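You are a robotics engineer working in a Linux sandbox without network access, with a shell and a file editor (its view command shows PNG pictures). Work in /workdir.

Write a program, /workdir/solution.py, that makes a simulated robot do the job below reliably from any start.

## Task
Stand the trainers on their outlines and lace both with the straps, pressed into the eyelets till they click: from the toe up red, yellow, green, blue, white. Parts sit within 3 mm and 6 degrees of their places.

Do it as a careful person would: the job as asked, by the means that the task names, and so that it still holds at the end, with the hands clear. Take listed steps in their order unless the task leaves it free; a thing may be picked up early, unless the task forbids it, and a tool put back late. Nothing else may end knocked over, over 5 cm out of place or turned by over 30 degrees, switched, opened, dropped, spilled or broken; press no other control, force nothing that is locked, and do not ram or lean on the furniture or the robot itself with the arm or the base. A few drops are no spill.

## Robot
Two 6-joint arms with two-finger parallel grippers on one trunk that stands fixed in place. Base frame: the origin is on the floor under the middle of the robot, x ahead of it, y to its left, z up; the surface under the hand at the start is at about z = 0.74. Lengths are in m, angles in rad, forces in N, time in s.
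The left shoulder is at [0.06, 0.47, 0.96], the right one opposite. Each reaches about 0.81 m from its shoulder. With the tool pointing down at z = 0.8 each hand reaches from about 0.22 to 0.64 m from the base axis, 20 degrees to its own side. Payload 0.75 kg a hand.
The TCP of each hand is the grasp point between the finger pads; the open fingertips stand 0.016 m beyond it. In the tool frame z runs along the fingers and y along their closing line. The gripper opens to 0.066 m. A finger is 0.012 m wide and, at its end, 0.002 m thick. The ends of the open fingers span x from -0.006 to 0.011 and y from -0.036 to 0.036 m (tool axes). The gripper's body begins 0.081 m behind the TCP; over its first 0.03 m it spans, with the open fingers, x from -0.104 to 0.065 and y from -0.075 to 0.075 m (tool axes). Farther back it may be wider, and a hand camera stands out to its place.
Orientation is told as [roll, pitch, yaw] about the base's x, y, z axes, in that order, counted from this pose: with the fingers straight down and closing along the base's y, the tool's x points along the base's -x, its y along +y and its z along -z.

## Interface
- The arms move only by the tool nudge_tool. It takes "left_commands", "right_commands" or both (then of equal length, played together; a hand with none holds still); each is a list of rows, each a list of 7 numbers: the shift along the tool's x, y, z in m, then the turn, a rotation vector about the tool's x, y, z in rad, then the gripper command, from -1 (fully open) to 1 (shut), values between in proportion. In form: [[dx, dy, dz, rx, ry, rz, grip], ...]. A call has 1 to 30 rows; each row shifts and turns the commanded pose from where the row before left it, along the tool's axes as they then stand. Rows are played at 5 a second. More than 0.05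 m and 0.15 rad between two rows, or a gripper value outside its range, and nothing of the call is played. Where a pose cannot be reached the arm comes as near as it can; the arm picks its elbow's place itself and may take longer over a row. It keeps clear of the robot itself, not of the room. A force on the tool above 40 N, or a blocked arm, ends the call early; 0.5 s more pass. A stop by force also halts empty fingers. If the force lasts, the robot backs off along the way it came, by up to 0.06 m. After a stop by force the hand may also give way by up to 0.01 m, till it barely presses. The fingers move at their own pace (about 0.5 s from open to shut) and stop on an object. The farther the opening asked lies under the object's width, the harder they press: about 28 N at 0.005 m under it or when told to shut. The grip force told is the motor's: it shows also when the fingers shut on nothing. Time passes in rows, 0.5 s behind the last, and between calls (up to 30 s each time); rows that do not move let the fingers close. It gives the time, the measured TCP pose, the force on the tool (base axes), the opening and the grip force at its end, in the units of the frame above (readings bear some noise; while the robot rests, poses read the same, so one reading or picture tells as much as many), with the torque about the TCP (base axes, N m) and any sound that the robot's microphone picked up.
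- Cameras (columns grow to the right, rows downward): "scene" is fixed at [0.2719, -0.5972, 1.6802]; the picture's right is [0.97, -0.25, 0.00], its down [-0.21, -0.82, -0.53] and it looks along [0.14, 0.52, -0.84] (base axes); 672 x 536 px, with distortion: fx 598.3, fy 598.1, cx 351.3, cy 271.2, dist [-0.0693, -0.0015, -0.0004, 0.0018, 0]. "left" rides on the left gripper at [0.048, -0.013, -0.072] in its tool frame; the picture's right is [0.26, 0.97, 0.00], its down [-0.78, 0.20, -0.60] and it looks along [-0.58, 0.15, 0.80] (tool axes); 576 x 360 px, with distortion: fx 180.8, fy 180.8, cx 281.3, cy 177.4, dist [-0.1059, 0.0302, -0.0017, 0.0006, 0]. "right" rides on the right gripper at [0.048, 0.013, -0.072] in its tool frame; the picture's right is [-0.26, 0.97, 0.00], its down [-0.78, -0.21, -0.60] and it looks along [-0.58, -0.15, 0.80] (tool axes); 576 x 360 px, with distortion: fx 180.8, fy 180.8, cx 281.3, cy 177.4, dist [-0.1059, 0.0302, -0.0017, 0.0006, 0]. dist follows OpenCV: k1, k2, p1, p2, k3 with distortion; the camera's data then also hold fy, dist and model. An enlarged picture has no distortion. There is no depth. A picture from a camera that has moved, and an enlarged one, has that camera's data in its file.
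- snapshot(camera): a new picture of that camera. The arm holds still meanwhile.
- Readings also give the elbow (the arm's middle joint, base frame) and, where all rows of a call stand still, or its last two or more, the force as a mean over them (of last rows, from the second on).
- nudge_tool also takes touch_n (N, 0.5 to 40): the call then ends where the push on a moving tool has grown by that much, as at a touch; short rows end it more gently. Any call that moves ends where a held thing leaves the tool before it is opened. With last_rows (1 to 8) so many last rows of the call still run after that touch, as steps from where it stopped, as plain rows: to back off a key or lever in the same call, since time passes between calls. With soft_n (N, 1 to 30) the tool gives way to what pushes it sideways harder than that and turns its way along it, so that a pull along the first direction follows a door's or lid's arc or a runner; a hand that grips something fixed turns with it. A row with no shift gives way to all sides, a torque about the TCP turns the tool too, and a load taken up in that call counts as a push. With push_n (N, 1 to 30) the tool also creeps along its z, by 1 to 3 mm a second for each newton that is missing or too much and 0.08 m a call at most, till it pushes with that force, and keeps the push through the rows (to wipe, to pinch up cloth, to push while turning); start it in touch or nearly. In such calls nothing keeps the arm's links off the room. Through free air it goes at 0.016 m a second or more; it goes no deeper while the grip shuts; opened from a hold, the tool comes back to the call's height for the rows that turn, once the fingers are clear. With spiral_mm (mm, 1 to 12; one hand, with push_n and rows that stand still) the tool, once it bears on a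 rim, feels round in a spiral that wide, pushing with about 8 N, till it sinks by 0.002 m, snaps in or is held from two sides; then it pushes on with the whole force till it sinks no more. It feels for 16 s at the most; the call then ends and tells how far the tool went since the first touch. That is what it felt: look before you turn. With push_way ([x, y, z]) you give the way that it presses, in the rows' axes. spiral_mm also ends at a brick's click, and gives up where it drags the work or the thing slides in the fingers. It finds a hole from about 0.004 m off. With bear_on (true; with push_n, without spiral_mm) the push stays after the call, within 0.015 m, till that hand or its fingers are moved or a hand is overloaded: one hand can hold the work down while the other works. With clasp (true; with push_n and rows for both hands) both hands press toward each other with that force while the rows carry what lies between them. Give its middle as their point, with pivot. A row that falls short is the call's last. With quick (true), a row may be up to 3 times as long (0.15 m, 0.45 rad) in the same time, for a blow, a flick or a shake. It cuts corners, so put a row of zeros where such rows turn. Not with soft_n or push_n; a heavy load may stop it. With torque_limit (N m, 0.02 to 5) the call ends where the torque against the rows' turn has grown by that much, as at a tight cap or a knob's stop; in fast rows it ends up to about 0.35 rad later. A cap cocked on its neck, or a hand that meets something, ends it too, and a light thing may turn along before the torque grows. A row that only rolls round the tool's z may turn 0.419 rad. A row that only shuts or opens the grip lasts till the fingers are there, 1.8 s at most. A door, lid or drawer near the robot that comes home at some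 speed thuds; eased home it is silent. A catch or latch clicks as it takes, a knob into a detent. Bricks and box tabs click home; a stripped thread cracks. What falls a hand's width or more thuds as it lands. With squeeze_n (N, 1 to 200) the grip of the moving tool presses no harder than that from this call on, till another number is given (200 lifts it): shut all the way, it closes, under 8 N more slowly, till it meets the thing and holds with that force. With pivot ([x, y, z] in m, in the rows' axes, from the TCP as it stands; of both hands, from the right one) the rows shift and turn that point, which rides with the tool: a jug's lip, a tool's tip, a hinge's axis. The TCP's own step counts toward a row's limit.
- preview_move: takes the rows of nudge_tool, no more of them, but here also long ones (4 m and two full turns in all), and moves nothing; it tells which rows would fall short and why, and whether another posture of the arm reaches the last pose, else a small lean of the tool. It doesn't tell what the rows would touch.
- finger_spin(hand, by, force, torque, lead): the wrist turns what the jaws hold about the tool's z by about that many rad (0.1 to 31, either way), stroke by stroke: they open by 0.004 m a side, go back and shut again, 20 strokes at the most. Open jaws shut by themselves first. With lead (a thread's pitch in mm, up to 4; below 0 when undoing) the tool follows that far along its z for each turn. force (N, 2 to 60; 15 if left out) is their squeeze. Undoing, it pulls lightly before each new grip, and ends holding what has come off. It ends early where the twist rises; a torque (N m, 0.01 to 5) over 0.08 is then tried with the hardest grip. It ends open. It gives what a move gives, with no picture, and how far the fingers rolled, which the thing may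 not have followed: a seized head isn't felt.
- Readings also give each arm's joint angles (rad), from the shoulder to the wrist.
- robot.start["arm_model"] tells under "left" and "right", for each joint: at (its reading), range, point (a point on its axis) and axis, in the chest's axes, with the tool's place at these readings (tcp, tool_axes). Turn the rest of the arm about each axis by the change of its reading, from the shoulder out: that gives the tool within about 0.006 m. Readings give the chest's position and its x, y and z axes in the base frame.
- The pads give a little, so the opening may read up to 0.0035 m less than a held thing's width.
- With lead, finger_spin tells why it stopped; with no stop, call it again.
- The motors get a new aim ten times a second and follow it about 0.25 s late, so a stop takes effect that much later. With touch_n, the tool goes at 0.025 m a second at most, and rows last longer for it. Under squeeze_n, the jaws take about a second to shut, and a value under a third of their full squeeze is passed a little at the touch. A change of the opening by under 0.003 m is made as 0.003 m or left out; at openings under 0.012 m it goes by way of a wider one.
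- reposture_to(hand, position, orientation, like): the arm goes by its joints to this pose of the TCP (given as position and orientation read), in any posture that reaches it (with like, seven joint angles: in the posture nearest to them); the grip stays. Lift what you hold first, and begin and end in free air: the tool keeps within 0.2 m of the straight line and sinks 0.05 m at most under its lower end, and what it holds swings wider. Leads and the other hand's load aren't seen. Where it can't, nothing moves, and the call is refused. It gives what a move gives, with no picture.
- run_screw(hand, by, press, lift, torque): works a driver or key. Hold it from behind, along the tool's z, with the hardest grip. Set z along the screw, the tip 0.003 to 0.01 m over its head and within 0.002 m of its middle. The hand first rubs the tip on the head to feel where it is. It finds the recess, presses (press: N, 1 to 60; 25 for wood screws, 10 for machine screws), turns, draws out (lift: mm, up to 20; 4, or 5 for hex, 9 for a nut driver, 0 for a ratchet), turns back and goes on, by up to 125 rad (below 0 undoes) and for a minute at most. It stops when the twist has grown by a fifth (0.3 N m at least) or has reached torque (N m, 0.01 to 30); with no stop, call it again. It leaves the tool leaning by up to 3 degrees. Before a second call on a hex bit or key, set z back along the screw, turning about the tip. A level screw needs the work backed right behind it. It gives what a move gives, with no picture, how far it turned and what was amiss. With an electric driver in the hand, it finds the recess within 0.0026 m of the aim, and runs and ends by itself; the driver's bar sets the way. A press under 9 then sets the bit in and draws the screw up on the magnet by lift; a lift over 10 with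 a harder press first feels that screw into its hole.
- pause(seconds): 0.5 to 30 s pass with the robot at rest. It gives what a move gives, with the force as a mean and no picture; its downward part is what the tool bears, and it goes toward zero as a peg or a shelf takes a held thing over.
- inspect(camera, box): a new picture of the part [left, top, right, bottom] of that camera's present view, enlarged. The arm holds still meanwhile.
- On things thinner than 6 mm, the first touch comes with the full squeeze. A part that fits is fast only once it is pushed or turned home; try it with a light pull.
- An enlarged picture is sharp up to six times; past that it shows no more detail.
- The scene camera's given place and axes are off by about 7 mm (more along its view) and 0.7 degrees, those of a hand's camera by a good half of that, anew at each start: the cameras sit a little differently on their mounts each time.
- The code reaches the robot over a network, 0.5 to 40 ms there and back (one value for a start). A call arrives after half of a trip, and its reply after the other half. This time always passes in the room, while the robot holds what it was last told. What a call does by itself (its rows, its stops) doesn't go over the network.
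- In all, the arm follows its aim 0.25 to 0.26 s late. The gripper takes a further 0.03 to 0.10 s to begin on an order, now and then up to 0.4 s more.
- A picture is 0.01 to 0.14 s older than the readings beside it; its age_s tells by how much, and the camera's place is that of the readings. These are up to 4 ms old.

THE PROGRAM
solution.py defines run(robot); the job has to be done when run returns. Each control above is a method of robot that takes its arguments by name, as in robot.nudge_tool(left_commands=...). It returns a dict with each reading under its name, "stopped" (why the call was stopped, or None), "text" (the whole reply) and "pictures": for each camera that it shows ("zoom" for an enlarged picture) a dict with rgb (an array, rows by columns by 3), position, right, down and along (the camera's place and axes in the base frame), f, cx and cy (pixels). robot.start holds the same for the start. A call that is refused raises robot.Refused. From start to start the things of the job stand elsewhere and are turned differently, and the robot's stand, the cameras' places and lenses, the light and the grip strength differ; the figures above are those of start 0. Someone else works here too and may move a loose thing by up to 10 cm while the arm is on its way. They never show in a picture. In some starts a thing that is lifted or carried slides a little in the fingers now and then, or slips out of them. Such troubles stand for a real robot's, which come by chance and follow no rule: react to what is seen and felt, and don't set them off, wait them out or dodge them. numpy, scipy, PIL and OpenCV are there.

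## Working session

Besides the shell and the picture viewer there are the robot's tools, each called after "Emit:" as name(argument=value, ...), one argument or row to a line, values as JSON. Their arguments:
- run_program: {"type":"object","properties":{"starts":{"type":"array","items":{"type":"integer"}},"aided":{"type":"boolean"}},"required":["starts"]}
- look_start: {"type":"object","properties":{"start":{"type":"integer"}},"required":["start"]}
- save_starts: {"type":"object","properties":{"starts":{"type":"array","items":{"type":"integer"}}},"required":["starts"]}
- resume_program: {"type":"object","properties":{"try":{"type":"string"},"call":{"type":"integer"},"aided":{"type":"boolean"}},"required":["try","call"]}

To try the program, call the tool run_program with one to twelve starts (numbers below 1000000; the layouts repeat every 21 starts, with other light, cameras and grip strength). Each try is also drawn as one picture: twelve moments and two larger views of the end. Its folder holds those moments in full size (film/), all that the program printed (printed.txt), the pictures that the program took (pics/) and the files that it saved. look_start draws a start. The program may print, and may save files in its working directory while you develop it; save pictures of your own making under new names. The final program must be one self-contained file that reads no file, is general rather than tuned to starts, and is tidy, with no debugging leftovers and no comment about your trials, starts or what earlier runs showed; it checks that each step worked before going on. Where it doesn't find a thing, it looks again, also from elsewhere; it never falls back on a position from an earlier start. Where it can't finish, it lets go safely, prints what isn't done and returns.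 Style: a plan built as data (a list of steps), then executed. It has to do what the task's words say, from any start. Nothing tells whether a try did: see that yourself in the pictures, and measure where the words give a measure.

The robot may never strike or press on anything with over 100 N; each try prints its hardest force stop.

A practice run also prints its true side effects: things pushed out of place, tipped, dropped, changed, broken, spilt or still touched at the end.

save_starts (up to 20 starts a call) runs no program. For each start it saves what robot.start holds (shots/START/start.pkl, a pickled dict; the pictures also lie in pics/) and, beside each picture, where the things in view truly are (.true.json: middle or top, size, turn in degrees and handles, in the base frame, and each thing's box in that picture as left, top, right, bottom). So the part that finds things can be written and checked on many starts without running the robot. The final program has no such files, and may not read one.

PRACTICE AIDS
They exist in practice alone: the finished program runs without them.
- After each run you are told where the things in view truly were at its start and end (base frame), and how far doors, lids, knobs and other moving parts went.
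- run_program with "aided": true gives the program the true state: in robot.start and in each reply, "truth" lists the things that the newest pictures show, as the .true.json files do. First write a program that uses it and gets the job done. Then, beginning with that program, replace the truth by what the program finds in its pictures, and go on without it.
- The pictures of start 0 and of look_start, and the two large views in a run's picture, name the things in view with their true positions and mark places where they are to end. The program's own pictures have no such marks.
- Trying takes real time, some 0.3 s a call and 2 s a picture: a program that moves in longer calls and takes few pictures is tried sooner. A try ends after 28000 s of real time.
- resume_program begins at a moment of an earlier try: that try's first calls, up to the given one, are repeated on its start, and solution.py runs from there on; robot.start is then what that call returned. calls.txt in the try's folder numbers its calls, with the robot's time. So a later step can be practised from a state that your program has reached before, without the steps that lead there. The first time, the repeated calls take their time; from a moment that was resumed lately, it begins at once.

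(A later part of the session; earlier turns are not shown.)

```bash
cd /workdir; cat src/10_geometry.py src/20_shapes.py
```

```text
"""Stand two trainers on their outlines and lace them with press-in straps.

Every part is found by fitting its outline to enlarged pictures, so that it is
known relative to the fingers that are about to touch it.  Lengths are in
metres unless a name or a factor MM says otherwise.
"""
import cv2
import numpy as np
from scipy.interpolate import CubicSpline
from scipy.optimize import least_squares
from scipy.spatial.transform import Rotation

MM = 0.001
DEG = np.pi / 180
X, Y, Z = np.eye(3)
TABLE = 0.74
WORKSPACE = np.array([[0.18, -0.5, TABLE], [0.82, 0.58, TABLE + 0.03]])
CLEAR = TABLE + 0.175


class Failed(Exception):
    """A step did not work."""


# ---------------------------------------------------------------- geometry

def unit(v):
    v = np.asarray(v, float)
    return v / np.linalg.norm(v, axis=-1, keepdims=True)


def rot(vector):
    return cv2.Rodrigues(np.asarray(vector, float))[0]


def rotvec(matrix):
    return Rotation.from_matrix(matrix[:3, :3]).as_rotvec()


def pose(rotation=None, place=None):
    out = np.eye(4)
    if rotation is not None:
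        out[:3, :3] = rotation
    if place is not None:
        out[:3, 3] = place
    return out


def shift(vector):
    return pose(None, vector)


def step(six):
    """The pose for a shift and a rotation vector."""
    return pose(rot(six[3:]), six[:3])


def between(a, b):
    """Shift and rotation vector that lead from pose a to pose b, in a's axes."""
    d = inverse(a) @ b
    return np.r_[d[:3, 3], rotvec(d)]


def inverse(m):
    return pose(m[:3, :3].T, -m[:3, :3].T @ m[:3, 3])


def carry(m, points):
    return np.asarray(points) @ m[:3, :3].T + m[:3, 3]


def frame(z, y, place):
    """The pose with this z axis whose y axis is as near to y as it can be."""
    z = unit(z)
    y = unit(y - z * np.dot(y, z))
    return pose(np.c_[np.cross(y, z), y, z], place)


def flat(x, y, z, yaw):
    return pose(rot(Z * yaw), [x, y, z])


def yaw_of(m):
    return np.arctan2(m[1, 0], m[0, 0])


def heading(azimuth):
    return np.array([np.cos(azimuth), np.sin(azimuth), 0.0])


def downward(tilt, azimuth):
    """The direction that points down and leans by tilt toward azimuth."""
    return np.sin(tilt) * heading(azimuth) - np.cos(tilt) * Z


def gap(a, b):
    return np.linalg.norm(a[:3, 3] - b[:3, 3])


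def angle(a, b):
    return np.linalg.norm(rotvec(a[:3, :3].T @ b[:3, :3]))


# ------------------------------------------------------------------ shapes
# Strap axes: x along it, z up (the pins point down), origin midway between
# the undersides of its two heads.  Trainer axes: x from toe to heel, origin
# under its middle.  Tip axes: the tool's, origin midway between the fingertips.

COLOURS = ("red", "yellow", "green", "blue", "white")
PIN_SPAN = dict(zip(COLOURS, np.array([48.55, 53.1, 54.8, 56.5, 59.5]) * MM))
PIN_LENGTH = 8.5 * MM
BLOCK_HALF = np.array([7.94, 4.47, 5.39]) * MM
BLOCK = np.array([0, 0, 9.56]) * MM
EYELETS = np.array([
    [[-33.30, -24.46, 80.59], [-33.29, 24.09, 80.59]],
    [[-17.40, -27.20, 89.41], [-17.40, 25.91, 89.41]],
    [[-1.55, -28.22, 98.26], [-1.55, 26.57, 98.26]],
    [[14.32, -29.06, 107.10], [14.32, 27.43, 107.10]],
    [[30.38, -30.57, 114.70], [30.38, 28.95, 114.70]]]) * MM
EYELET_SLOPES = np.array([30, 30, 30, 30, 20]) * DEG
BOARD = TABLE + 0.0125
RACK = TABLE + 0.014
OUTLINES_APART = 0.136
TIP = shift([0.0025, 0, 0.016])
FULL_OPENING = 0.066


def circle(count):
    t = np.linspace(0, 2 * np.pi, count, endpoint=False)
    return np.c_[np.cos(t), np.sin(t), np.zeros(count)]


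class Solid:
    """A union of convex lumps, seen by its silhouette."""

    def __init__(self, lumps, shown=None):
        self.lumps = lumps
        self.points = np.vstack(lumps)
        self.shown = shown

    def hulls(self, picture, where):
        for lump in self.lumps:
            uv = picture.project(carry(where, lump))
            order = cv2.convexHull(uv.astype(np.float32), returnPoints=False)[:, 0]
            yield lump[order], uv[order]

    def outline(self, picture, where, spacing=4.0):
        """Points on the silhouette and its outward normals in the picture."""
        points, normals, owners, sides = [], [], [], []
        for k, (corners, uv) in enumerate(self.hulls(picture, where)):
            edge = np.roll(uv, -1, 0) - uv
            length = np.linalg.norm(edge, axis=1) + 1e-9
            out = np.c_[edge[:, 1], -edge[:, 0]] / length[:, None]
            out *= np.sign((out * (uv - uv.mean(0))).sum())
            sides.append((out, (out * uv).sum(1)))
            run = np.r_[0, np.cumsum(length)]
            at = np.arange(spacing / 2, run[-1], spacing)
            i = np.searchsorted(run, at) - 1
            part = ((at - run[i]) / length[i])[:, None]
            points.append(corners[i] * (1 - part) + np.roll(corners, -1, 0)[i] * part)
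            normals.append(out[i])
            owners.append(np.full(len(i), k))
        points, normals, owners = map(np.concatenate, (points, normals, owners))
        probes = picture.project(carry(where, points)) + 1.5 * normals
        keep = self.shown(points) if self.shown else np.ones(len(points), bool)
        for k, (out, offset) in enumerate(sides):
            keep &= (owners == k) | ((probes @ out.T - offset).max(1) > 0)
        return points[keep], normals[keep]

    def mask(self, picture, where):
        out = np.zeros(picture.rgb.shape[:2], np.uint8)
        for _, uv in self.hulls(picture, where):
            corners = np.round(np.clip(uv, -8000, 8000) * 8).astype(np.int32)
            cv2.fillConvexPoly(out, corners, 1, shift=3)
        return out


def strap_solid(colour):
    half, ring = PIN_SPAN[colour] / 2, circle(16)
    t = np.linspace(0, np.pi / 2, 4)
    ball = np.array([[np.cos(a) * np.cos(b), np.cos(a) * np.sin(b), np.sin(a)]
                     for a in t for b in t])
    corner = BLOCK_HALF + (ball - 1) * 2.4 * MM
    lumps = [BLOCK + np.vstack([corner * [i, j, k]
                                for i in (-1, 1) for j in (-1, 1) for k in (-1, 1)])]
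    for end in (-1, 1):
        for profile in ([(3.9, 0), (3.9, 3.04), (3.06, 3.88)],
                        [(1.44, 0), (1.44, -6.9), (0.6, -8.5)]):
            lumps.append(np.vstack([(ring * r + Z * z) * MM + X * end * half
                                    for r, z in profile]))
        cuts = [X * end * x + MM * (ring[:, [2, 0, 1]] * [0, 3.23, 1.7]
                                    + Z * (7.11 - 5.05 * (x / half) ** 1.94))
                for x in np.linspace(7 * MM, half - 2 * MM, 4)]
        lumps += [np.vstack(cuts[i:i + 2]) for i in range(3)]
    return Solid(lumps)


STRAPS = {colour: strap_solid(colour) for colour in COLOURS}


def finger_solid(opening, length=0.022):
    lumps = [np.array([[x, side * (opening / 2 + y), -back]
                       for back in (0, length)
                       for x, skew in ((4.95 * MM + 0.199 * back, 0.028),
                                       (-4.95 * MM - 0.339 * back, -0.028))
                       for y in (0.089 * back - 0.09 * MM, 1.48 * MM + (0.408 + skew) * back)])
             for side in (-1, 1)]
    return Solid(lumps, lambda points: points[:, 2] > 0.002 - length)


def lattice(low, high, spacing):
    """Points that fill a box."""
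    axes = [np.linspace(a, b, int((b - a) / spacing) + 2) for a, b in zip(low, high)]
    return np.stack(np.meshgrid(*axes), -1).reshape(-1, len(axes))


HAND = MM * np.vstack([lattice(low, high, 16) for low, high in (
    ([-22, -75, -120], [22, 75, -97]),
    ([-107, -24, -150], [-30, 24, -97]),
    ([30, -28, -110], [63, 28, -88]),
    ([-35, -40, -220], [35, 40, -120]))])


class Eyelets:
    """The metal rings of one trainer, seen by their inner and outer edges."""

    RADIUS, WIRE = 3.45 * MM, 0.7 * MM

    def __init__(self, mirrored):
        self.pairs = EYELETS * [1, -1 if mirrored else 1, 1]
        self.points = self.pairs.reshape(-1, 3)
        self.laced = 0

    def rings(self):
        """For each ring that no strap covers: its middle, its axis and its spokes."""
        for row in range(self.laced, len(self.pairs)):
            for middle in self.pairs[row]:
                lean = rot(-Y * EYELET_SLOPES[row]) @ rot(-X * np.sign(middle[1]) * 7.5 * DEG)
                yield middle, lean[:, 2], self.RADIUS * circle(14) @ lean.T

    def outline(self, picture, where):
        eye = carry(inverse(where), picture.pose[:3, 3])
        points, outward = [], []
        for middle, axis, spokes in self.rings():
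            across = unit(np.cross(np.cross(axis, spokes), middle + spokes - eye))
            for sign in (1, -1):
                points.append(middle + spokes + sign * self.WIRE * across)
                outward.append(sign * across)
        points, outward = np.vstack(points), np.vstack(outward)
        uv = picture.project(carry(where, points))
        return points, unit(picture.project(carry(where, points + outward * 1e-4)) - uv)


class Outline:
    """A sole's outline painted on the board, in the axes of the trainer that belongs there."""

    SIDES = [-1.7, 18.5, 35.8, 40.0, 38.2, 34.8, 40.2, 49.8, 52.4, 49.9, 41.5, 28.0, 10.8,
             -8.0, -26.5, -41.2, -50.3, -52.4, -47.6, -42.5, -42.9, -44.0, -39.4, -22.1, -1.7]

    def __init__(self, mirrored):
        side = CubicSpline(np.linspace(0, 2 * np.pi, len(self.SIDES)), self.SIDES, bc_type="periodic")
        t = np.linspace(0, 2 * np.pi, 160, endpoint=False)
        mirror = [1, -1 if mirrored else 1, 1]
        self.points = np.c_[148.0 * np.cos(t), side(t), 0 * t] * mirror * MM
        self.outward = unit(np.c_[side(t, 1), 148.0 * np.sin(t), 0 * t]) * mirror

    def outline(self, picture, where):
        along = np.cross(Z, self.outward)
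        uv, beside, out = (picture.project(carry(where, self.points + 1e-4 * way))
                           for way in (0, along, self.outward))
        normals = unit(beside - uv)[:, ::-1] * [1, -1]
        return self.points, normals * np.sign((normals * (out - uv)).sum(1))[:, None]
```

```bash
cd /workdir; cat src/30_vision.py
```

```text
# ------------------------------------------------------------------ vision

def blur(image, sigma):
    return cv2.GaussianBlur(image, (0, 0), sigma)


def camera_pose(data):
    u, _, v = np.linalg.svd(np.c_[data["right"], data["down"], data["along"]])
    return pose(u @ v, data["position"])


class Picture:
    """An enlarged picture, which has no distortion, and where it was taken from."""

    def __init__(self, data, where, joints=None):
        self.rgb = data["rgb"]
        self.f = data["f"]
        self.centre = np.array([data["cx"], data["cy"]])
        self.size = np.array(self.rgb.shape[1::-1])
        self.pose = where
        self.joints = joints
        self.hidden = np.zeros(self.rgb.shape[:2], np.uint8)
        self.layers = {}

    def local(self, points):
        return (np.asarray(points) - self.pose[:3, 3]) @ self.pose[:3, :3]

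    def project(self, points):
        p = self.local(points)
        return p[..., :2] / np.maximum(p[..., 2:], 1e-3) * self.f + self.centre

    def on_level(self, uv, height):
        """Where the rays through these pixels meet the level at this height."""
        xy = (np.asarray(uv, float) - self.centre) / self.f
        rays = np.c_[xy, np.ones(len(xy))] @ self.pose[:3, :3].T
        return self.pose[:3, 3] + rays * ((height - self.pose[2, 3]) / rays[:, 2])[:, None]

    def pixels_per_metre(self, point):
        return self.f / self.local(point)[2]

    def shows(self, uv):
        inside = (uv > 2).all(-1) & (uv < self.size - 3).all(-1)
        i = np.clip(uv, 0, self.size - 1).astype(int)
        return inside & (self.hidden[i[..., 1], i[..., 0]] == 0)

    def hide(self, solid, where, margin=3):
        grown = cv2.dilate(solid.mask(self, where), np.ones((2 * margin + 1,) * 2, np.uint8))
        self.hidden = self.hidden | grown

    def layer(self, name):
        """A grey picture that is high where the pixels look like the named stuff."""
        if name not in self.layers:
            r, g, b = cv2.split(blur(self.rgb.astype(np.float32), 0.7))
            total = (r + g + b + 60) / 2
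            self.layers[name] = {
                "red": lambda: (r - 1.5 * g + 0.5 * b) / total,
                "yellow": lambda: ((r + g) / 2 - b) / total,
                "green": lambda: (g - (r + b) / 2) / total,
                "blue": lambda: (b - r) / total,
                "white": lambda: (np.minimum(np.minimum(r, g), b) - 1.5 * np.maximum(r - b - total / 8, 0)) / 255,
                "metal": lambda: np.minimum(np.minimum(r, g), b) / 255,
                "finger": lambda: -np.minimum(np.maximum(np.maximum(r, g), b), 130) / 255,
                "paint": lambda: (b - r) / total,
            }[name]()
        return self.layers[name]


def sample(layer, uv):
    uv = uv.astype(np.float32)
    return cv2.remap(layer, uv[..., 0], uv[..., 1], cv2.INTER_LINEAR,
                     borderMode=cv2.BORDER_REPLICATE)


def nearest_edges(layer, uv, normals, reach, shaded):
    """How far along each normal the layer falls off most steeply, and how steeply.

    A shaded thing may also be darker than what lies behind it.
    """
    s = np.arange(-np.ceil(reach) - 1, np.ceil(reach) + 2)
    values = sample(layer, uv[:, None] + s[None, :, None] * normals[:, None])
    fall, s = values[:, :-2] - values[:, 2:], s[1:-1]
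    if shaded:
        fall = np.maximum(fall, -0.8 * fall)
    k = np.clip((fall * np.exp(-(s / reach) ** 2)).argmax(1), 1, len(s) - 2)
    before, peak, after = (fall[np.arange(len(k)), k + d] for d in (-1, 0, 1))
    fine = (after - before) / (2 * np.maximum(2 * peak - before - after, 1e-6))
    return s[k] + np.clip(fine, -1, 1), peak


class Fit:
    """A shape's pose, refined from a guess by the edges in one picture.

    spread: how far the guess may be off, as shifts and turns in the shape's axes.
    reach: how far from the guess an edge is looked for at first.
    """

    def __init__(self, picture, shape, stuff, guess, spread, reach, contrast=0.02):
        self.picture, self.pose = picture, guess
        self.support, self.count, self.information = 0.0, 0, np.zeros((6, 6))
        stiffness = 1 / np.asarray(spread, float) ** 2
        layer = picture.layer(stuff)
        first = reach * picture.pixels_per_metre(carry(guess, shape.points.mean(0)))
        reaches = [r for r in first * 0.62 ** np.arange(8) if r > 3.5] + [3.5, 3, 3]
        for r in reaches:
            points, normals = shape.outline(picture, self.pose)
            uv = picture.project(carry(self.pose, points))
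            seen = picture.shows(uv)
            if seen.sum() < 12:
                return
            points, normals, uv = points[seen], normals[seen], uv[seen]
            along, steep = nearest_edges(blur(layer, r / 10) if r > 8 else layer, uv, normals, r,
                                         stuff == "white")
            targets = uv + normals * along[:, None]
            clear = np.clip(steep / max(np.percentile(steep, 60), 1e-4), 0, 1) ** 2
            scale = max(r / 4, 0.7)
            for _ in range(3):
                world = carry(self.pose, points)
                miss = ((picture.project(world) - targets) * normals).sum(1)
                p = picture.local(world)
                pull = np.c_[normals, -(normals * p[:, :2]).sum(1) / p[:, 2]] * picture.f / p[:, 2:]
                pull = pull @ picture.pose[:3, :3].T @ self.pose[:3, :3]
                slope = np.c_[pull, np.cross(points, pull)]
                weight = clear / (scale ** 2 + miss ** 2) / 4
                self.information = slope.T @ (slope * weight[:, None])
                self.pose = self.pose @ step(-np.linalg.solve(
                    self.information + np.diag(stiffness),
                    slope.T @ (weight * miss) + stiffness * between(guess, self.pose)))
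        tangents = normals[:, ::-1] * [1, -1]
        askew = abs(sample(layer, (targets + tangents)[None]) - sample(layer, (targets - tangents)[None]))[0]
        agree = (abs(miss) < 1.3) & (steep > contrast) & (askew < 0.7 * steep)
        self.support, self.count = agree.mean(), int(agree.sum())


def spread(shifts, turns):
    """Six uncertainties from millimetres and degrees, each one number or three."""
    return np.r_[np.broadcast_to(shifts, 3) * MM, np.broadcast_to(turns, 3) * DEG]


def slide(picture, solid, stuff, where, reach, part=None):
    """The shift in pixels, up to reach, that best lays a silhouette on the picture."""
    scale = picture.pixels_per_metre(carry(where, solid.points.mean(0)))
    fine, wide = max(0.4 * MM * scale, 1), 1.8 * MM * scale
    mask = solid.mask(picture, where).astype(np.float32)
    pattern = blur(mask, fine) - blur(mask, wide)
    if part is not None:
        pattern *= part
    layer = picture.layer(stuff)
    pad = int(reach * scale)
    seen = (picture.hidden == 0).astype(np.float32)
    detail = seen * (blur(layer, fine) - blur(layer * seen, wide) / (blur(seen, wide) + 1e-3))
    detail = cv2.copyMakeBorder(detail, *[pad] * 4, cv2.BORDER_CONSTANT, value=0)
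    _, score, _, at = cv2.minMaxLoc(cv2.matchTemplate(detail, pattern, cv2.TM_CCORR))
    return np.array(at, float) - pad, score / max((pattern ** 2).sum(), 1e-6)


def bright_rings(picture, diameter):
    """Middles of the bright rings of about this many pixels that lie on black."""
    layer = picture.layer("metal")
    size = int(diameter) | 1
    ridges = cv2.morphologyEx(layer, cv2.MORPH_TOPHAT, np.ones((size, size), np.uint8))
    bright = ((ridges > 0.13) & (layer - ridges < 0.27)).astype(np.uint8)
    _, labels, stats, _ = cv2.connectedComponentsWithStats(bright)
    found = []
    for x, y, w, h, _ in stats[1:]:
        if 0.55 * diameter < max(w, h) < 1.9 * diameter and min(w, h) > 0.25 * diameter:
            middle = np.array([x + (w - 1) / 2, y + (h - 1) / 2])
            if layer[int(middle[1] + 0.5), int(middle[0] + 0.5)] < 0.75 * layer[y:y + h, x:x + w].max():
                found.append(middle)
    return np.array(found).reshape(-1, 2)


def spot_eyelets(picture, eyelets, near, radius):
    """Roughly, the pose of a trainer whose eyelets lie within radius of a point."""
    model, floor = eyelets.points, near[2] - eyelets.points[:, 2].mean()
    uv = bright_rings(picture, 8.3 * MM * picture.pixels_per_metre(near))
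    uv = uv[np.linalg.norm(picture.on_level(uv, near[2]) - near, axis=1) < radius]
    if len(uv) < 6:
        return None
    places = np.array([picture.on_level(uv, floor + point[2])[:, :2] for point in model])
    best, best_score = None, 5.0
    for a, b in ((0, 6), (1, 7), (2, 8), (3, 9), (0, 1), (4, 5), (8, 9)):
        span = (model[b] - model[a])[:2]
        seen = places[b][None] - places[a][:, None]
        fitting = abs(np.linalg.norm(seen, axis=2) / np.linalg.norm(span) - 1) < 0.15
        for i, j in zip(*np.nonzero(fitting)):
            yaw = np.arctan2(*seen[i, j][::-1]) - np.arctan2(*span[::-1])
            middle = places[a, i] + places[b, j] - (rot(Z * yaw) @ (model[a] + model[b]))[:2]
            guess = flat(*middle / 2, floor, yaw)
            misses = np.linalg.norm(places - carry(guess, model)[:, None, :2], axis=2)
            score = np.exp(-(misses.min(1) / (6 * MM)) ** 2).sum()
            if score > best_score:
                best, best_score = guess, score
    return best


def fit_eyelets(picture, eyelets, guess, doubt, reach=6 * MM):
    """Fit a trainer by its rings, each sought within reach of where the guess has it."""
    layer, middles, targets = picture.layer("metal"), [], []
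    for middle, _, spokes in eyelets.rings():
        scale = picture.pixels_per_metre(carry(guess, middle))
        shifts = scale * lattice([-reach] * 2, [reach] * 2, 0.4 * MM)[:, None]
        inner, wire, outer = (picture.project(carry(guess, middle + k * spokes)) + shifts
                              for k in (0.45, 1, 1.55))
        ridge = sample(layer, wire) - np.maximum(sample(layer, inner), sample(layer, outer))
        score = (np.clip(ridge, -0.05, 0.15) * picture.shows(wire)).mean(1)
        if score.max() > 0.05:
            middles.append(middle)
            targets.append(picture.project(carry(guess, middle))
                           + shifts[score > 0.93 * score.max(), 0].mean(0))
    centre = shift(eyelets.points.mean(0))

    def residuals(six):
        seen = picture.project(carry(guess @ centre @ step(six) @ inverse(centre), middles))
        return np.r_[(seen - targets).ravel() / (0.3 * MM * scale), six / doubt]

    if middles:
        six = least_squares(residuals, np.zeros(6), x_scale=0.01, loss="soft_l1").x
        six = least_squares(residuals, six, x_scale=0.01, loss="cauchy").x
        guess = guess @ centre @ step(six) @ inverse(centre)
    return Fit(picture, eyelets, "metal", guess, doubt, 0.8 * MM)


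def find_eyelets(picture, eyelets, near, radius):
    """The pose of a trainer near a point; the rows look alike, so their neighbours are tried too."""
    guess = spot_eyelets(picture, eyelets, near, radius)
    if guess is None:
        return None
    row = (eyelets.pairs[2] - eyelets.pairs[1]).mean(0)
    fits = [fit_eyelets(picture, eyelets, guess @ shift(k * row), spread(15, 8), 8 * MM)
            for k in (0, -1, 1)]
    return max(fits, key=lambda fit: fit.count).pose


class Map:
    """A level of the room seen from above, redrawn from a picture."""

    def __init__(self, picture, low, high, height, spacing):
        self.picture, self.low, self.spacing = picture, np.array(low[:2]), spacing
        x, y = np.meshgrid(*(np.arange(a, b, spacing) for a, b in zip(low[:2], high[:2])))
        self.points = np.stack([x, y, np.full_like(x, height)], -1)
        self.uv = picture.project(self.points)

    def layer(self, name):
        fine = self.spacing * self.picture.pixels_per_metre(self.points.mean((0, 1)))
        return sample(blur(self.picture.layer(name), 0.3 * fine), self.uv)


def spot_board(picture):
    """Roughly, the pose of the point midway between the two outlines."""
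    seen = Map(picture, *WORKSPACE, BOARD, 3 * MM)
    paint, best = np.clip(seen.layer("paint"), -0.35, 0), (0.4, None)
    for yaw in np.arange(-20, 21, 2.5) * DEG:
        pattern = np.zeros((89, 109), np.uint8)
        for side in (-1, 1):
            points = (Outline(side > 0).points + Y * side * OUTLINES_APART / 2) @ rot(Z * yaw).T
            cv2.fillPoly(pattern, [np.round(points[:, :2] / seen.spacing + [54, 44]).astype(int)], 1)
        match = cv2.matchTemplate(paint, pattern.astype(np.float32), cv2.TM_CCOEFF_NORMED)
        _, score, _, (column, row) = cv2.minMaxLoc(match)
        if score > best[0]:
            best = score, flat(*seen.points[row + 44, column + 54], yaw)
    return best[1]
```

```bash
cd /workdir; cat src/40_arm.py src/50_calibration.py
```

```text
# -------------------------------------------------------------------- arms

MOVING_JOINTS = [0, 1, 3, 4, 5, 6]
SCATTER = np.array([1.0, 1.8, 3.0, 3.5, 3.0, 3.5]) * 1e-3
STIFFNESS = np.array([150.0, 205, 205, 45, 50, 10])
ROW_SHIFT, ROW_TURN, MOST_ROWS = 0.048, 0.145, 30


class Arm:
    """One arm: its kinematics, its calibration and what it was last told.

    Poses are true poses of the tip.  The joints' readings are off by constant
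    angles, which are learned from pictures; they also trail their aim by a
    sag plus friction, which is learned from every free move.
    """

    def __init__(self, robot, name):
        self.robot, self.name = robot, name
        self.side = 1 if name == "left" else -1
        start = robot.start
        model = start["arm_model"][name]
        points = np.array(model["point"]) + start["chest position"]
        self.shoulder = points[1]
        ends = [points[1], points[3], points[5], np.add(model["tcp"], start["chest position"])]
        self.links = np.linalg.norm(np.diff(ends, axis=0), axis=1)
        upper = points[3] - points[1]
        self.crank = np.arctan2(np.hypot(*upper[:2]), upper[2]) - model["at"][1]
        self.limits = np.array(model["range"])[MOVING_JOINTS].T + [[0.08], [-0.08]]
        self.limits[0, 2] = self.crank + 0.3
        self.limits[0, 4] = 0.25
        self.offsets, self.calibrated, self.clicks = np.zeros(6), False, 0
        self.parked = self.tip_at(np.array([-1.85 * self.side, -0.6, 2.35, 0, 0.95, 0]))
        self.note(start)
        self.aim = self.joints.copy()
        self.grip = -1.0
        self.lens = start["pictures"][name]
        self.told_mount = inverse(self.tool(self.joints)) @ camera_pose(self.lens)
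        self.mount = inverse(TIP) @ self.told_mount
        self.lag = np.array([[0, -8, 0, 0, 0, 0], [3, 17, 9, 6, 5, 5]]).T * 1e-3
        self.lag_doubt = np.array([np.diag([s, s / 2]) ** 2 for s in self.lag[:, 1]])

    def tool(self, q):
        turn = rot(Z * q[0])
        forearm = turn @ rot(Y * (q[1] + q[2]))
        hand = forearm @ rot(Z * q[3]) @ rot(Y * q[4]) @ rot(Z * q[5])
        ways = np.c_[turn @ rot(Y * (q[1] + self.crank))[:, 2], forearm[:, 2], hand[:, 2]]
        return pose(hand, self.shoulder + ways @ self.links)

    def solve(self, tool):
        """Joint angles for a pose of the tool; the arm stretches toward what is too far."""
        upper, fore, hand = self.links
        wrist = tool[:3, 3] - hand * tool[:3, 2] - self.shoulder
        bend = np.arccos(np.clip((wrist @ wrist - upper ** 2 - fore ** 2) / (2 * upper * fore), -1, 1))
        lean = (np.arctan2(np.hypot(*wrist[:2]), wrist[2])
                - np.arctan2(fore * np.sin(bend), upper + fore * np.cos(bend)))
        waist = np.arctan2(wrist[1], wrist[0])
        r = (rot(Z * waist) @ rot(Y * (lean + bend))).T @ tool[:3, :3]
        return np.array([waist, lean - self.crank, bend + self.crank, np.arctan2(r[1, 2], r[0, 2]),
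                         np.arccos(np.clip(r[2, 2], -1, 1)), np.arctan2(r[2, 1], -r[2, 0])])

    def tip_at(self, joints):
        return self.tool(joints + self.offsets) @ TIP

    @property
    def tip(self):
        return self.tip_at(self.joints)

    def joints_for(self, tip):
        return self.solve(tip @ inverse(TIP)) - self.offsets

    def reaches(self, tip):
        q = self.joints_for(tip)
        return bool((q > self.limits[0]).all() and (q < self.limits[1]).all())

    def note(self, reply):
        turn = Rotation.from_euler("xyz", reply[self.name + "_orientation"]).as_matrix()
        self.joints = self.solve(pose(turn @ np.diag([-1.0, 1, -1]), reply[self.name + "_position"]))
        self.opening = reply[self.name + "_gripper_width"]
        self.force = np.array(reply[self.name + "_contact_force"])
        self.clicks += "snap" in str(reply.get("heard"))
        self.reply = reply

    def set_opening(self, opening):
        """Choose the opening that the next rows ask for."""
        self.grip = float(np.clip(1 - 2 * opening / FULL_OPENING, -1, 1))

    def rows_to(self, aims):
        """Rows that lead the commanded pose through these joint angles."""
        rows, last = [], self.aim
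        for aim in aims:
            six = between(self.tool(last), self.tool(aim))
            parts = max(np.linalg.norm(six[:3]) / ROW_SHIFT, np.linalg.norm(six[3:]) / ROW_TURN)
            if parts > 1:
                self.aim, before = last, self.aim
                rows += self.rows_to(np.linspace(last, aim, int(parts) + 2)[1:])
                self.aim = before
            else:
                rows.append([*map(float, six), self.grip])
            last = aim
        return rows

    def play(self, aims, **options):
        """Send the arm through these aims and return the last reply."""
        rows = self.rows_to(aims)
        for first in range(0, len(rows), MOST_ROWS):
            reply = self.robot.nudge_tool(
                **{self.name + "_commands": rows[first:first + MOST_ROWS]}, **options)
            self.note(reply)
            if reply["stopped"]:
                self.aim = self.joints
                return reply
        self.aim = np.array(aims[-1])
        return reply

    def follow(self, path, rest=0, learn=True, **options):
        """Move the joints along a path, leading each by as much as it trails."""
        start, last, aims = self.joints, self.joints, []
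        for q in path:
            way = np.where(abs(q - last) * len(path) > [4e-4, 4e-4, 6e-4, 3e-3, 1e-3, 3e-3],
                           np.sign(q - last), 0)
            aims.append(np.clip(q + self.lag[:, 0] + way * self.lag[:, 1],
                                *(self.limits + [[-0.06], [0.06]])))
            pace, last = abs(q - last), q
        reply = self.play(aims + aims[-1:] * rest, **options)
        if learn and not reply["stopped"]:
            self.learn_lag(way, pace * 0.5 ** rest, self.joints - start, path[-1] - start)
        return reply

    def learn_lag(self, way, pace, moved, wanted):
        travel = np.linalg.norm(moved)
        for j in range(6):
            size = self.lag[j, 1]
            self.lag_doubt[j] += np.diag([0.12 + min(travel, 1) * 0.6, 0.06 + min(travel, 1) * 0.2]) ** 2 * size ** 2
            if way[j]:
                trail = self.aim[j] - self.joints[j]
                if abs(wanted[j]) > 1e-3 and moved[j] / wanted[j] < 0.25:
                    trail += way[j] * 0.12 * size
                h = np.array([1, way[j]])
                gain = self.lag_doubt[j] @ h / (h @ self.lag_doubt[j] @ h + (SCATTER[j] + 0.1 * pace[j]) ** 2)
                self.lag[j] += gain * (trail - h @ self.lag[j])
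                self.lag_doubt[j] -= np.outer(gain, h @ self.lag_doubt[j])
                self.lag[j, 1] = np.clip(self.lag[j, 1], 1.5e-3, 0.03)

    def line(self, target, stride=0.03, start=None):
        """Joint angles along the straight way to a pose."""
        start = self.tip if start is None else start
        six = between(start, target)
        count = int(max(np.linalg.norm(six[:3]) / stride, np.linalg.norm(six[3:]) / 0.13)) + 1
        return [self.joints_for(start @ step(six * k / count)) for k in range(1, count + 1)]

    def swing(self, target, start=None):
        """Joint angles along the way to a pose on which all joints turn evenly."""
        first = self.joints if start is None else self.joints_for(start)
        last = self.joints_for(target)
        marks = [self.tool(q) for q in np.linspace(first, last, 9)]
        count = max(max(gap(a, b) / 0.042, angle(a, b) / 0.135) for a, b in zip(marks, marks[1:]))
        return list(np.linspace(first, last, int(8 * count) + 2)[1:])

    def move(self, *targets, stride=0.03, rest=1, **options):
        """Go straight through these poses."""
        path, start = [], self.tip
        for target in targets:
            if not self.reaches(target):
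                raise Failed(f"the {self.name} arm cannot reach there")
            path += self.line(target, stride, start)
            start = target
        return self.follow(path, rest, **options)

    def raised(self, tip):
        """The pose straight above this one at which the hand clears all that stands."""
        lowest = min(carry(tip, HAND)[:, 2].min(), tip[2, 3])
        return shift(Z * max(CLEAR - lowest, 0)) @ tip

    def way_to(self, target):
        """Joint angles along the way up, across and down to a pose."""
        up, over = self.raised(self.tip), self.raised(target)
        path = self.line(up, 0.04) if gap(up, self.tip) > 0.005 else []
        path += path[-1:] + [self.joints_for(self.raised(self.tip_at(q))) for q in self.swing(over, up)]
        if gap(over, target) > 0.005:
            path += path[-1:] + self.line(target, 0.035, over)
        return path

    def travel(self, target):
        if not self.reaches(target):
            raise Failed(f"the {self.name} arm cannot reach there")
        if self.follow(self.way_to(target), rest=1)["stopped"]:
            raise Failed("a move was stopped: " + self.reply["stopped"])

    def settle(self, target, within=0.5 * MM, tries=5):
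        """Close in on a pose by the readings."""
        for _ in range(tries):
            now = self.tip
            straight = angle(now, target) < 0.9 * DEG
            if straight and gap(now, target) < within:
                return True
            if straight:
                slope = np.array([self.tip_at(self.joints + d)[:3, 3] - now[:3, 3]
                                  for d in np.eye(6)[:3] * 1e-4]).T / 1e-4
                goal = self.joints + np.r_[np.linalg.solve(slope, target[:3, 3] - now[:3, 3]), 0, 0, 0]
                if angle(self.tip_at(goal), target) > 0.9 * DEG:
                    goal = self.joints_for(target)
            else:
                goal = self.joints_for(target)
            self.follow([goal], rest=1)
        return gap(self.tip, target) < within

    def leads_for(self, force, joints):
        """By how much the aims must lead the joints for the tip to push with a force."""
        here = self.tip_at(joints)[:3, 3]
        levers = np.array([self.tip_at(joints + d)[:3, 3] - here for d in np.eye(6) * 1e-4]) / 1e-4
        return levers @ force / STIFFNESS

    def work_fingers(self, opening, **options):
        """Open or shut without moving."""
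        self.set_opening(opening)
        return self.play([self.aim], **options)

    def view(self, point, tilt, azimuth, distance, roll=0.0, lead=17 * DEG):
        """Bring the camera to see a point along a slanted way, by lead clear of the tool's axis."""
        for more in np.arange(0, 50, 5) * DEG:
            way = downward(tilt + more, azimuth)
            turn = frame(way, heading(azimuth + 90 * DEG + roll), point)[:3, :3] @ rot(Y * lead)
            view = pose(turn, point - way * distance - turn @ self.mount[:3, 3])
            view = shift(way * gap(view, self.raised(view)) / way[2]) @ view
            if self.reaches(view):
                self.travel(view)
                return True
        return False

    def look(self, points, margin=0.01):
        """An enlarged picture of these points from the hand's camera."""
        data = enlarge(self.robot, self.name, self.lens, self.tip @ self.mount, points, margin)
        joints = self.solve(camera_pose(data) @ inverse(self.told_mount))
        picture = Picture(data, self.tip_at(joints) @ self.mount, joints)
        picture.tip = self.tip_at(joints)
        picture.hide(finger_solid(self.opening, 0.045), picture.tip)
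        return picture


def enlarge(robot, camera, lens, where, points, margin):
    """The camera's data and enlarged picture for a box round these points."""
    local = carry(inverse(where), np.reshape(points, (-1, 3)))
    local = np.vstack([local + margin * d for d in (X, -X, Y, -Y)])
    local[:, 2] = np.maximum(local[:, 2], np.linalg.norm(local[:, :2], axis=1) / 2)
    matrix = np.array([[lens["f"], 0, lens["cx"]], [0, lens.get("fy", lens["f"]), lens["cy"]], [0, 0, 1]])
    uv = cv2.projectPoints(local, np.zeros(3), np.zeros(3), matrix,
                           np.asarray(lens.get("dist", np.zeros(5)), float))[0].reshape(-1, 2)
    size = np.array(lens["rgb"].shape[1::-1])
    low, high = np.clip(uv.min(0), 0, size), np.clip(uv.max(0), 0, size)
    half = size / 2 * np.clip(((high - low) / size).max(), 1 / 6, 1)
    middle = np.clip((low + high) / 2, half, size - half)
    box = [int(round(v)) for v in (*(middle - half), *(middle + half))]
    return robot.inspect(camera=camera, box=box)["pictures"]["zoom"]


def survey(robot):
    """The workspace as the scene camera shows it, pieced together from enlarged pictures."""
    lens = robot.start["pictures"]["scene"]
    where, tile = camera_pose(lens), np.array(lens["rgb"].shape[1::-1])
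    f = np.linalg.norm(where[:3, 3] - WORKSPACE.mean(0)) / (0.7 * MM)
    local = carry(inverse(where), lattice(*WORKSPACE, 0.02))
    uv = local[:, :2] / local[:, 2:] * f
    low, size = uv.min(0), np.ptp(uv, axis=0).astype(int)
    rgb, hidden = np.zeros((*size[::-1], 3), np.uint8), np.ones(size[::-1], np.uint8)
    part = size / np.ceil(size / (0.97 * tile))
    for corner in np.unique(np.minimum((uv - low) // part, np.round(size / part) - 1), axis=0):
        edges = (low + part * (corner + lattice([-0.05] * 2, [1.05] * 2, 2))) / f
        data = enlarge(robot, "scene", lens, where, carry(where, np.c_[edges, np.ones(4)]), 0)
        zoom = f / data["f"]
        warp = np.c_[np.eye(2) * zoom, -low - zoom * np.array([data["cx"], data["cy"]])]
        covered = cv2.warpAffine(np.full(tile[::-1], 255, np.uint8), warp, size) == 255
        rgb[covered], hidden[covered] = cv2.warpAffine(data["rgb"], warp, size)[covered], 0
    picture = Picture(dict(rgb=rgb, f=f, cx=-low[0], cy=-low[1]), where)
    picture.hidden = hidden
    return picture


def together(*moves):
    """Lead both arms through their paths at once; each move is (arm, path)."""
    plans = {arm: [q + arm.lag[:, 0] for q in path] for arm, path in moves}
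    rows = {arm: arm.rows_to(aims) for arm, aims in plans.items()}
    count = max(map(len, rows.values())) + 2
    for arm in rows:
        rows[arm] += [[0.0] * 6 + [arm.grip]] * (count - len(rows[arm]))
    for first in range(0, count, MOST_ROWS):
        reply = arm.robot.nudge_tool(**{arm.name + "_commands": rows[arm][first:first + MOST_ROWS]
                                        for arm in rows})
        for arm in rows:
            arm.note(reply)
            arm.aim = arm.joints if reply["stopped"] else plans[arm][-1]
        if reply["stopped"]:
            raise Failed("a move was stopped: " + str(reply["stopped"]))


# ------------------------------------------------------------- calibration

def find_fingers(arm):
    """Learn where the camera sits by the fingertips in its picture; False if unclear."""
    fingers = finger_solid(arm.opening)
    ends = np.array([lump[:4].mean(0) for lump in fingers.lumps])
    picture = arm.look(carry(arm.tip, ends), 0.016)
    picture.hidden[:] = 0
    rows, columns = np.mgrid[:picture.size[1], :picture.size[0]]
    seen = []
    for lump, uv in zip(fingers.lumps, picture.project(carry(picture.tip, ends))):
        near = np.hypot(columns - uv[0], rows - uv[1]) < 0.1 * picture.f
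        seen.append(uv + slide(picture, Solid([lump]), "finger", picture.tip, 0.012, near)[0])
    off = least_squares(lambda d: (picture.project(carry(picture.tip, ends + d)) - seen).ravel(),
                        np.zeros(3), x_scale=MM).x
    fit = Fit(picture, fingers, "finger", picture.tip @ shift(off), spread(10, 0.4), 2 * MM)
    if fit.support < 0.6 or gap(fit.pose, picture.tip) > 0.015:
        return False
    arm.mount = inverse(fit.pose) @ picture.pose
    return True


def learn_offsets(arm, outlines, trainers):
    """Learn the joints' offsets from views of an outline and of a standing trainer.

    Returns the pose of the outline.
    """
    def seen(fit, x):
        camera = arm.tool(fit.picture.joints + x[:6]) @ TIP @ arm.mount @ step(x[10:])
        return camera @ inverse(fit.picture.pose) @ fit.pose

    def residuals(x):
        misses = [between(flat(*x[6:10]), seen(fit, x)) / spread(0.6, 0.3) for fit in outlines]
        for fit in trainers:
            stands = seen(fit, x)
            misses.append([(stands[2, 3] - TABLE) / MM, *stands[:2, 2] / (0.4 * DEG)])
        return np.concatenate([*misses, x[:6] / (1.7 * DEG), [(x[8] - BOARD) / MM],
                               x[10:] / spread(0.5, 0.25)])

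    first = outlines[0].pose
    x = np.r_[arm.offsets, first[:2, 3], BOARD, yaw_of(first), np.zeros(6)]
    x = least_squares(residuals, x, x_scale=0.01, loss="soft_l1").x
    arm.offsets = x[:6]
    return flat(*x[6:10])
```

```bash
cd /workdir; cat src/60_spotting.py src/70_trainer.py src/75_grasps.py
```

```text
# --------------------------------------------------------- the table's top

RESTS = np.array([flat(0, 0, TABLE + BLOCK_HALF[1], yaw) @ pose(rot(X * 90 * DEG))
                  for yaw in np.arange(0, 360, 8) * DEG]
                 + [flat(0, 0, RACK, yaw) for yaw in np.arange(0, 180, 7.5) * DEG])


def square(size):
    return np.ones((int(size) | 1,) * 2, np.uint8)


def is_lying(strap):
    return abs(strap[..., 2, 1]) > 0.7


def colour_at(picture, uv):
    levels = {colour: sample(picture.layer(colour), uv[None])[0, 0] for colour in COLOURS}
    levels["white"] = 0.2
    return max(levels, key=levels.get)


def spot_straps(picture, colour, near, radius):
    """For each thin thing of this colour near a point: a score and the likeliest poses at rest."""
    scale = picture.pixels_per_metre(near)
    ridges = cv2.morphologyEx(picture.layer(colour), cv2.MORPH_TOPHAT, square(0.022 * scale))
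    ridges *= picture.hidden == 0
    faint = 0.07 if colour == "white" else 0.2
    heat = blur(cv2.morphologyEx(np.minimum(ridges / faint, 2), cv2.MORPH_OPEN, square(3.5 * MM * scale)),
                3 * MM * scale)
    peaks = np.argwhere((heat == cv2.dilate(heat, square(0.014 * scale))) & (heat > 0.5))[:, ::-1]
    peaks = peaks[np.linalg.norm((picture.on_level(peaks, TABLE) - near)[:, :2], axis=1) < radius]
    ridges = blur(ridges, 0.4 * MM * scale)
    middles = np.array([lump.mean(0) for lump in STRAPS[colour].lumps])
    middles = np.array([carry(rest, middles) for rest in RESTS]) + Z * (colour == "white") * 2 * MM
    blocks = middles[:, 0]
    nudges = lattice([-4 * MM] * 2, [4 * MM] * 2, 1.2 * MM) * scale
    weights = np.ones(middles.shape[:2])
    weights[np.ix_(~is_lying(RESTS), [2, 7])] = 0
    found = []
    for peak in peaks:
        if colour_at(picture, peak) != colour:
            continue
        places = picture.on_level(np.tile(peak, (len(RESTS), 1)), blocks[:, 2])
        inside = picture.project(middles + (places - blocks)[:, None])
        along = unit(inside[:, [1]] - inside[:, [6]]) * 8 * MM * scale
        across = along[..., ::-1] * [1, -1]
        band = inside[:, [4, 9]]
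        beside = np.hstack([band + across, band - across, inside[:, [1]] + along, inside[:, [6]] - along])
        on, off = (sample(ridges, uv.reshape(1, -1, 2) + nudges[:, None]).reshape(len(nudges), *uv.shape[:2])
                   for uv in (inside, beside))
        full = 0.55 * ridges[peak[1], peak[0]] + 0.1 * faint
        on, off = np.minimum(on / full, 1), np.minimum(off / full, 1)
        scores = (on * weights).sum(2) / weights.sum(1) - 0.7 * off.mean(2) - 0.3 * off.max(2)
        best = np.argsort(-scores.max(0))[:4]
        places = picture.on_level(peak + nudges[scores.argmax(0)[best]], blocks[best, 2])
        found.append((scores.max(), [shift(p - blocks[k]) @ RESTS[k] for p, k in zip(places, best)]))
    found.sort(key=lambda entry: -entry[0])
    return [(score, poses) for k, (score, poses) in enumerate(found)
            if score > 0.3 and all(gap(poses[0], other[0]) > 0.03 for _, other in found[:k])]


def fit_resting(picture, colour, guess, reach=2.5 * MM):
    doubt = spread([5, 6, 5], [1.5, 8, 1.5]) if is_lying(guess) else spread([5, 5, 6], [2, 4, 8])
    return Fit(picture, STRAPS[colour], colour, guess, doubt, reach)


class Ground:
    """How high things may stand, judged by where the scene camera sees bare table or wood."""

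    LOW, HIGH, SPACING = np.array([0.0, -0.7]), np.array([1.0, 0.8]), 5 * MM

    def __init__(self, picture, board):
        self.picture = picture
        r, g, b = cv2.split(np.log(blur(picture.rgb.astype(np.float32), 2) + 10))
        tones = np.dstack([g, r - b, g - (r + b) / 2])
        slope = np.max([np.hypot(*np.gradient(layer)) for layer in (r, g, b)], axis=0)
        smooth = (slope < 0.009) & (picture.hidden == 0)
        count, patch = cv2.connectedComponents(
            cv2.morphologyEx(smooth.astype(np.uint8), cv2.MORPH_OPEN, square(5)), connectivity=4)
        area = np.bincount(patch.ravel())
        tone = np.array([np.bincount(patch.ravel(), layer.ravel()) / area for layer in cv2.split(tones)]).T
        uv = picture.project(carry(board, lattice([-0.3, -0.2, -0.012], [-0.2, 0.2, -0.012], 0.01)))
        column, row = uv[picture.shows(uv)].astype(int).T
        table = tone[1 + np.bincount(patch[row, column], minlength=count)[1:].argmax()]
        alike = (area > 1500) & (abs(tone - table - [-0.3, 0, 0]) < [0.42, 0.04, 0.02]).all(1)
        alike[0] = False
        wood = (abs(tones - table - [-0.1, 0.52, 0.06]) < [0.6, 0.3, 0.055]).all(2)
        wood = cv2.morphologyEx(wood.astype(np.uint8), cv2.MORPH_OPEN, square(9))
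        self.table = cv2.dilate(alike[patch].astype(np.uint8), square(7))
        self.bare = cv2.morphologyEx(self.table | wood, cv2.MORPH_CLOSE, square(31))
        x, y = np.meshgrid(*(np.arange(a, b, self.SPACING) for a, b in zip(self.LOW, self.HIGH)))
        cells = np.dstack([x, y, np.full_like(x, TABLE)])
        heights = np.full(x.shape, 0.15, np.float32)
        for height in np.arange(0.142, 0.01, -0.01):
            heights[self.sees(self.bare, cells + Z * height)] = height
        heights = cv2.morphologyEx(heights, cv2.MORPH_OPEN, square(3))
        heights[self.sees(wood, cells + Z * (RACK - TABLE))] = RACK - TABLE + 0.016
        heights[self.sees(self.table, cells)] = 0
        self.heights = blur(cv2.dilate(heights, square(3)), 0.8)

    def height(self, points):
        return sample(self.heights, ((points[:, :2] - self.LOW) / self.SPACING)[None])[0]

    def sees(self, mask, points):
        uv = self.picture.project(points).astype(np.float32)
        return cv2.remap(mask, uv[..., 0], uv[..., 1], cv2.INTER_NEAREST) > 0

    def surrounds(self, point):
        """The share of bare ground in a ring round a point."""
        return self.sees(self.bare, (point + np.vstack([circle(24) * 0.025, circle(24) * 0.045]))[None]).mean()
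# ---------------------------------------------------------------- trainers

class Trainer:
    """One trainer, its outline, and the arm on its side, in whose eyes both are known."""

    def __init__(self, cell, arm):
        self.cell, self.arm = cell, arm
        self.name = "right trainer" if arm.side > 0 else "left trainer"
        self.eyelets, self.outline = Eyelets(arm.side > 0), Outline(arm.side > 0)
        self.middle = self.eyelets.points.mean(0)
        self.pose = self.place = self.place_in_scene = self.outline_fits = None
        self.grasp = frame(downward(30 * DEG, 0), Y, [0.014, arm.side * 0.0297, 0.096])

    def find_outline(self):
        """Measure the outline from several sides, which also calibrates the arm."""
        guess, fits = self.cell.board @ shift(Y * self.arm.side * OUTLINES_APART / 2), []
        in_scene, inward = guess, -self.arm.side * DEG
        for reach in (0.012, 0.004):
            in_scene = Fit(self.cell.scene, self.outline, "paint", in_scene,
                           spread([8, 8, 0.1], [0.1, 0.1, 3]), reach, 0.05).pose
        for tilt, azimuth, distance, roll in ((25, 40, 0.25, 70), (35, 35, 0.27, 0), (30, 10, 0.33, -40),
                                              (45, 0, 0.3, 0), (40, 20, 0.33, 30), (50, 10, 0.27, -20)):
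            if not self.arm.view(guess[:3, 3], tilt * DEG, azimuth * inward, distance, roll * inward, 24 * DEG):
                continue
            picture = self.arm.look(carry(guess, self.outline.points), 0.025)
            fit = Fit(picture, self.outline, "paint", guess, spread(20, 4), 0.03, 0.05)
            fit = Fit(picture, self.outline, "paint", fit.pose, spread(20, 4), 0.008, 0.05)
            if fit.support > 0.75 and fit.count > 80:
                fits.append(fit)
                guess = learn_offsets(self.arm, fits, [])
            if len(fits) == 4:
                break
        if len(fits) < 2:
            raise Failed(f"the outline of the {self.name} was not seen")
        self.place, self.place_in_scene, self.outline_fits = guess, in_scene, fits

    def track(self, guess, doubt=spread(5, 3)):
        """The trainer's pose by its eyelets, if it is still about where it was."""
        picture = self.arm.look(carry(guess, self.eyelets.points), 0.016)
        fit = fit_eyelets(picture, self.eyelets, guess, doubt)
        return fit if fit.support > 0.7 and fit.count > 100 else None

    def find(self):
        """Find the trainer afresh: where it last was, else by the scene camera, else by looking round."""
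        def beside(x, y):
            return shift(Z * (TABLE - BOARD)) @ self.place @ shift([x, self.arm.side * y, 0])

        def hints():
            yield self.pose
            for afresh in (False, True):
                yield spot_eyelets(self.cell.survey(afresh), self.eyelets,
                                   carry(beside(0, 0.14), self.middle), 0.19)
            for x, y in ((0, 0.14), (-0.12, 0.14), (0, 0), (0, 0.26), (-0.12, 0.26)):
                yield beside(x, y)

        for hint in hints():
            if hint is None:
                continue
            near = carry(hint, self.middle)
            if not self.arm.view(near, 35 * DEG, np.clip(yaw_of(hint), -40 * DEG, 40 * DEG), 0.19):
                continue
            for radius in (0.075, 0.15):
                guess = find_eyelets(self.arm.look(near, radius), self.eyelets, near, radius + 0.04)
                if guess is None or self.arm.side * between(self.place, guess)[1] < -0.06:
                    continue
                fit = self.track(guess, spread(10, 8))
                if fit:
                    self.pose = fit.pose
                    return fit
        raise Failed(f"the {self.name} was not found")

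    @property
    def to_scene(self):
        """What turns a pose as this arm knows it into one as the scene camera sees it."""
        return self.place_in_scene @ inverse(self.place)

    def is_home(self):
        """Whether it stands flat between its pegs, which leave it under 2 mm of play."""
        off = between(self.place, self.pose)
        return (np.hypot(*off[:2]) < 8 * MM and abs(off[2]) < 4 * MM
                and np.hypot(*off[3:5]) < 1.7 * DEG and abs(off[5]) < 3 * DEG)

    def take(self):
        """Pinch the nearer eyelet flap over the trainer's middle; False if it had moved."""
        arm = self.arm
        arm.set_opening(0.027)
        for back, go in ((0.04, arm.travel), (0.026, arm.move), (0.016, arm.move)):
            go(self.pose @ self.grasp @ shift(-Z * back))
            fit = self.track(self.pose)
            if not fit:
                return False
            self.pose = fit.pose
            if back < 0.03 and np.hypot(*between(self.pose @ self.grasp, arm.tip)[:2]) < 2 * MM:
                break
        arm.move(self.pose @ self.grasp @ shift(Z * MM), stride=0.004, learn=False)
        arm.work_fingers(0)
        fit = self.track(self.pose)
        if not fit or not 0.0145 < arm.opening < 0.024:
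            return False
        self.pose = fit.pose
        off = between(self.pose @ self.grasp, arm.tip)
        return abs(off[0]) < 6 * MM and off[2] > -4 * MM

    def carry_to(self, where, stride=0.012, **options):
        """Move the held trainer to a pose and see how it sits then; False if it has slipped."""
        arm = self.arm
        held = inverse(arm.tip) @ self.pose
        arm.move(where @ inverse(held), stride=stride, **options)
        fit = self.track(arm.tip @ held, spread(5, 5)) if arm.opening > 0.012 else None
        if fit:
            self.pose = arm.tip @ inverse(fit.picture.tip) @ fit.pose
        return fit is not None

    def set_down(self):
        """Lift the held trainer over the pegs and lower it between them; False if it slipped."""
        over = 0.052
        level = flat(*self.pose[:2, 3], BOARD + over, yaw_of(self.pose))
        if not (self.carry_to(shift(Z * 0.02) @ self.pose, 0.006) and self.carry_to(level)
                and self.carry_to(shift(Z * over) @ self.place, 0.02)):
            return False
        for x, y in ((-0.5, 0), (-0.5, 3), (-0.5, -3), (-3.5, 0), (2.5, 0)):
            aim = self.place @ shift([x * MM, y * MM, 0])
            for height in (0.044, 0.038, 0.033, 0.028):
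                if not self.carry_to(shift(Z * height) @ aim, 0.004):
                    return False
                off = between(aim, self.pose)
                if np.hypot(*off[:2]) < 1.3 * MM and abs(off[5]) < 0.4 * DEG:
                    break
            if not self.carry_to(shift(-Z * 0.006) @ aim, 0.005, learn=False):
                return False
            if between(self.place, self.pose)[2] < 6 * MM:
                return True
            if not self.carry_to(shift(Z * over) @ self.place, 0.008):
                return False
        return False

    def let_go(self):
        arm = self.arm
        arm.follow([arm.joints], learn=False)
        arm.work_fingers(0.027)
        arm.move(arm.tip @ shift(-Z * 0.035), stride=0.012, learn=False)

    def stand(self):
        """Stand the trainer on its outline."""
        self.find_outline()
        fit = self.find()
        self.place = learn_offsets(self.arm, self.outline_fits, [fit])
        self.pose = self.arm.tip_at(fit.picture.joints) @ inverse(fit.picture.tip) @ fit.pose
        for _ in range(6):
            if self.is_home():
                return
            lag = self.arm.lag.copy()
            if self.take():
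                self.set_down()
            self.arm.lag = lag
            self.let_go()
            self.arm.set_opening(FULL_OPENING)
            self.find()
        raise Failed(f"the {self.name} is not on its outline")


# ------------------------------------------------------------------ grasps

class Grasp:
    """Where the tip goes in a strap's axes, and where it sits once the fingers have shut.

    A grasp that laces can carry the strap straight into the eyelets; with any
    other the strap is first laid where such a grasp is possible.
    """

    def __init__(self, held, width, laces=False, cost=0.0, askew=(0, 0)):
        self.held, self.width, self.laces, self.cost = held, width, laces, cost
        yaw, roll = askew
        self.tip = shift(BLOCK) @ pose(rot(Y * yaw)) @ shift(-BLOCK) @ held @ pose(rot(X * roll))


def by_the_ends(slant, flip):
    """Pinch the block's ends just above the band, slanted from over the strap toward its side."""
    low = 4.95 * abs(np.cos(slant)) - 4.07
    tip = frame([0, -np.sin(slant), -np.cos(slant)], flip * X, [0, low * MM, 0])
    back, across = np.mgrid[0:12:25j, 0:1:41j].reshape(2, -1)
    pad = np.c_[(9.9 + 0.538 * back) * across - 4.95 - 0.339 * back, 0 * back, -back]
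    _, y, z = carry(tip, pad * MM).T / MM
    band = 6.6 + 1.7 * np.sqrt(np.maximum(1 - (y / 3.23) ** 2, 0))
    return shift(Z * MM * ((band - z)[abs(y) < 3.23].max() + 0.2)) @ tip


def across_the_block(down, closing, lean):
    """Pinch two long faces of the block, leaning along the strap."""
    depth = 4.07 - 4.95 * abs(np.sin(lean)) if down[1] else 1.5
    return frame(down * np.cos(lean) + X * np.sin(lean), closing,
                 BLOCK + MM * (down * depth + X * 2.5 * np.sin(lean)))


def all_grasps():
    length, width, height = 2 * BLOCK_HALF
    grasps = [Grasp(by_the_ends(slant * DEG, flip), length, True, cost) for slant, flip, cost in (
        (60, 1, 0), (54, 1, 0.01), (66, 1, 0.02), (46, 1, 0.03), (54, -1, 0.04), (46, -1, 0.05))]
    for flip in (1, -1):
        plain = [(by_the_ends(slant * DEG, flip), length, 0.0008 * abs(slant - 75))
                 for slant in (0, 25, 44, 54, 66, 78, 90, 102, 114, 124, 134)]
        for lean in (0, -15, 15, -28, 28, -38, 38, -46, 46):
            plain += [(across_the_block(-Y, flip * Z, lean * DEG), height, 0.0008 * abs(lean)),
                      (across_the_block(-Z, flip * Y, lean * DEG), width, 0.0008 * abs(lean))]
        grasps += [Grasp(held, size, False, 0.3 + cost + (abs(yaw) + 1.5 * abs(roll)) / 100,
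                         (yaw * DEG, roll * DEG))
                   for held, size, cost in plain for yaw in (0, -15, 15) for roll in (0, -10, 10)]
    return grasps


GRASPS = all_grasps()
HALF_TURN = pose(rot(Z * np.pi))
REACHING = np.vstack([HAND] + [finger_solid(0.026, back).points[[4, 5, 6, 7, 12, 13, 14, 15]]
                               for back in (0.035, 0.05, 0.065, 0.08)])
```

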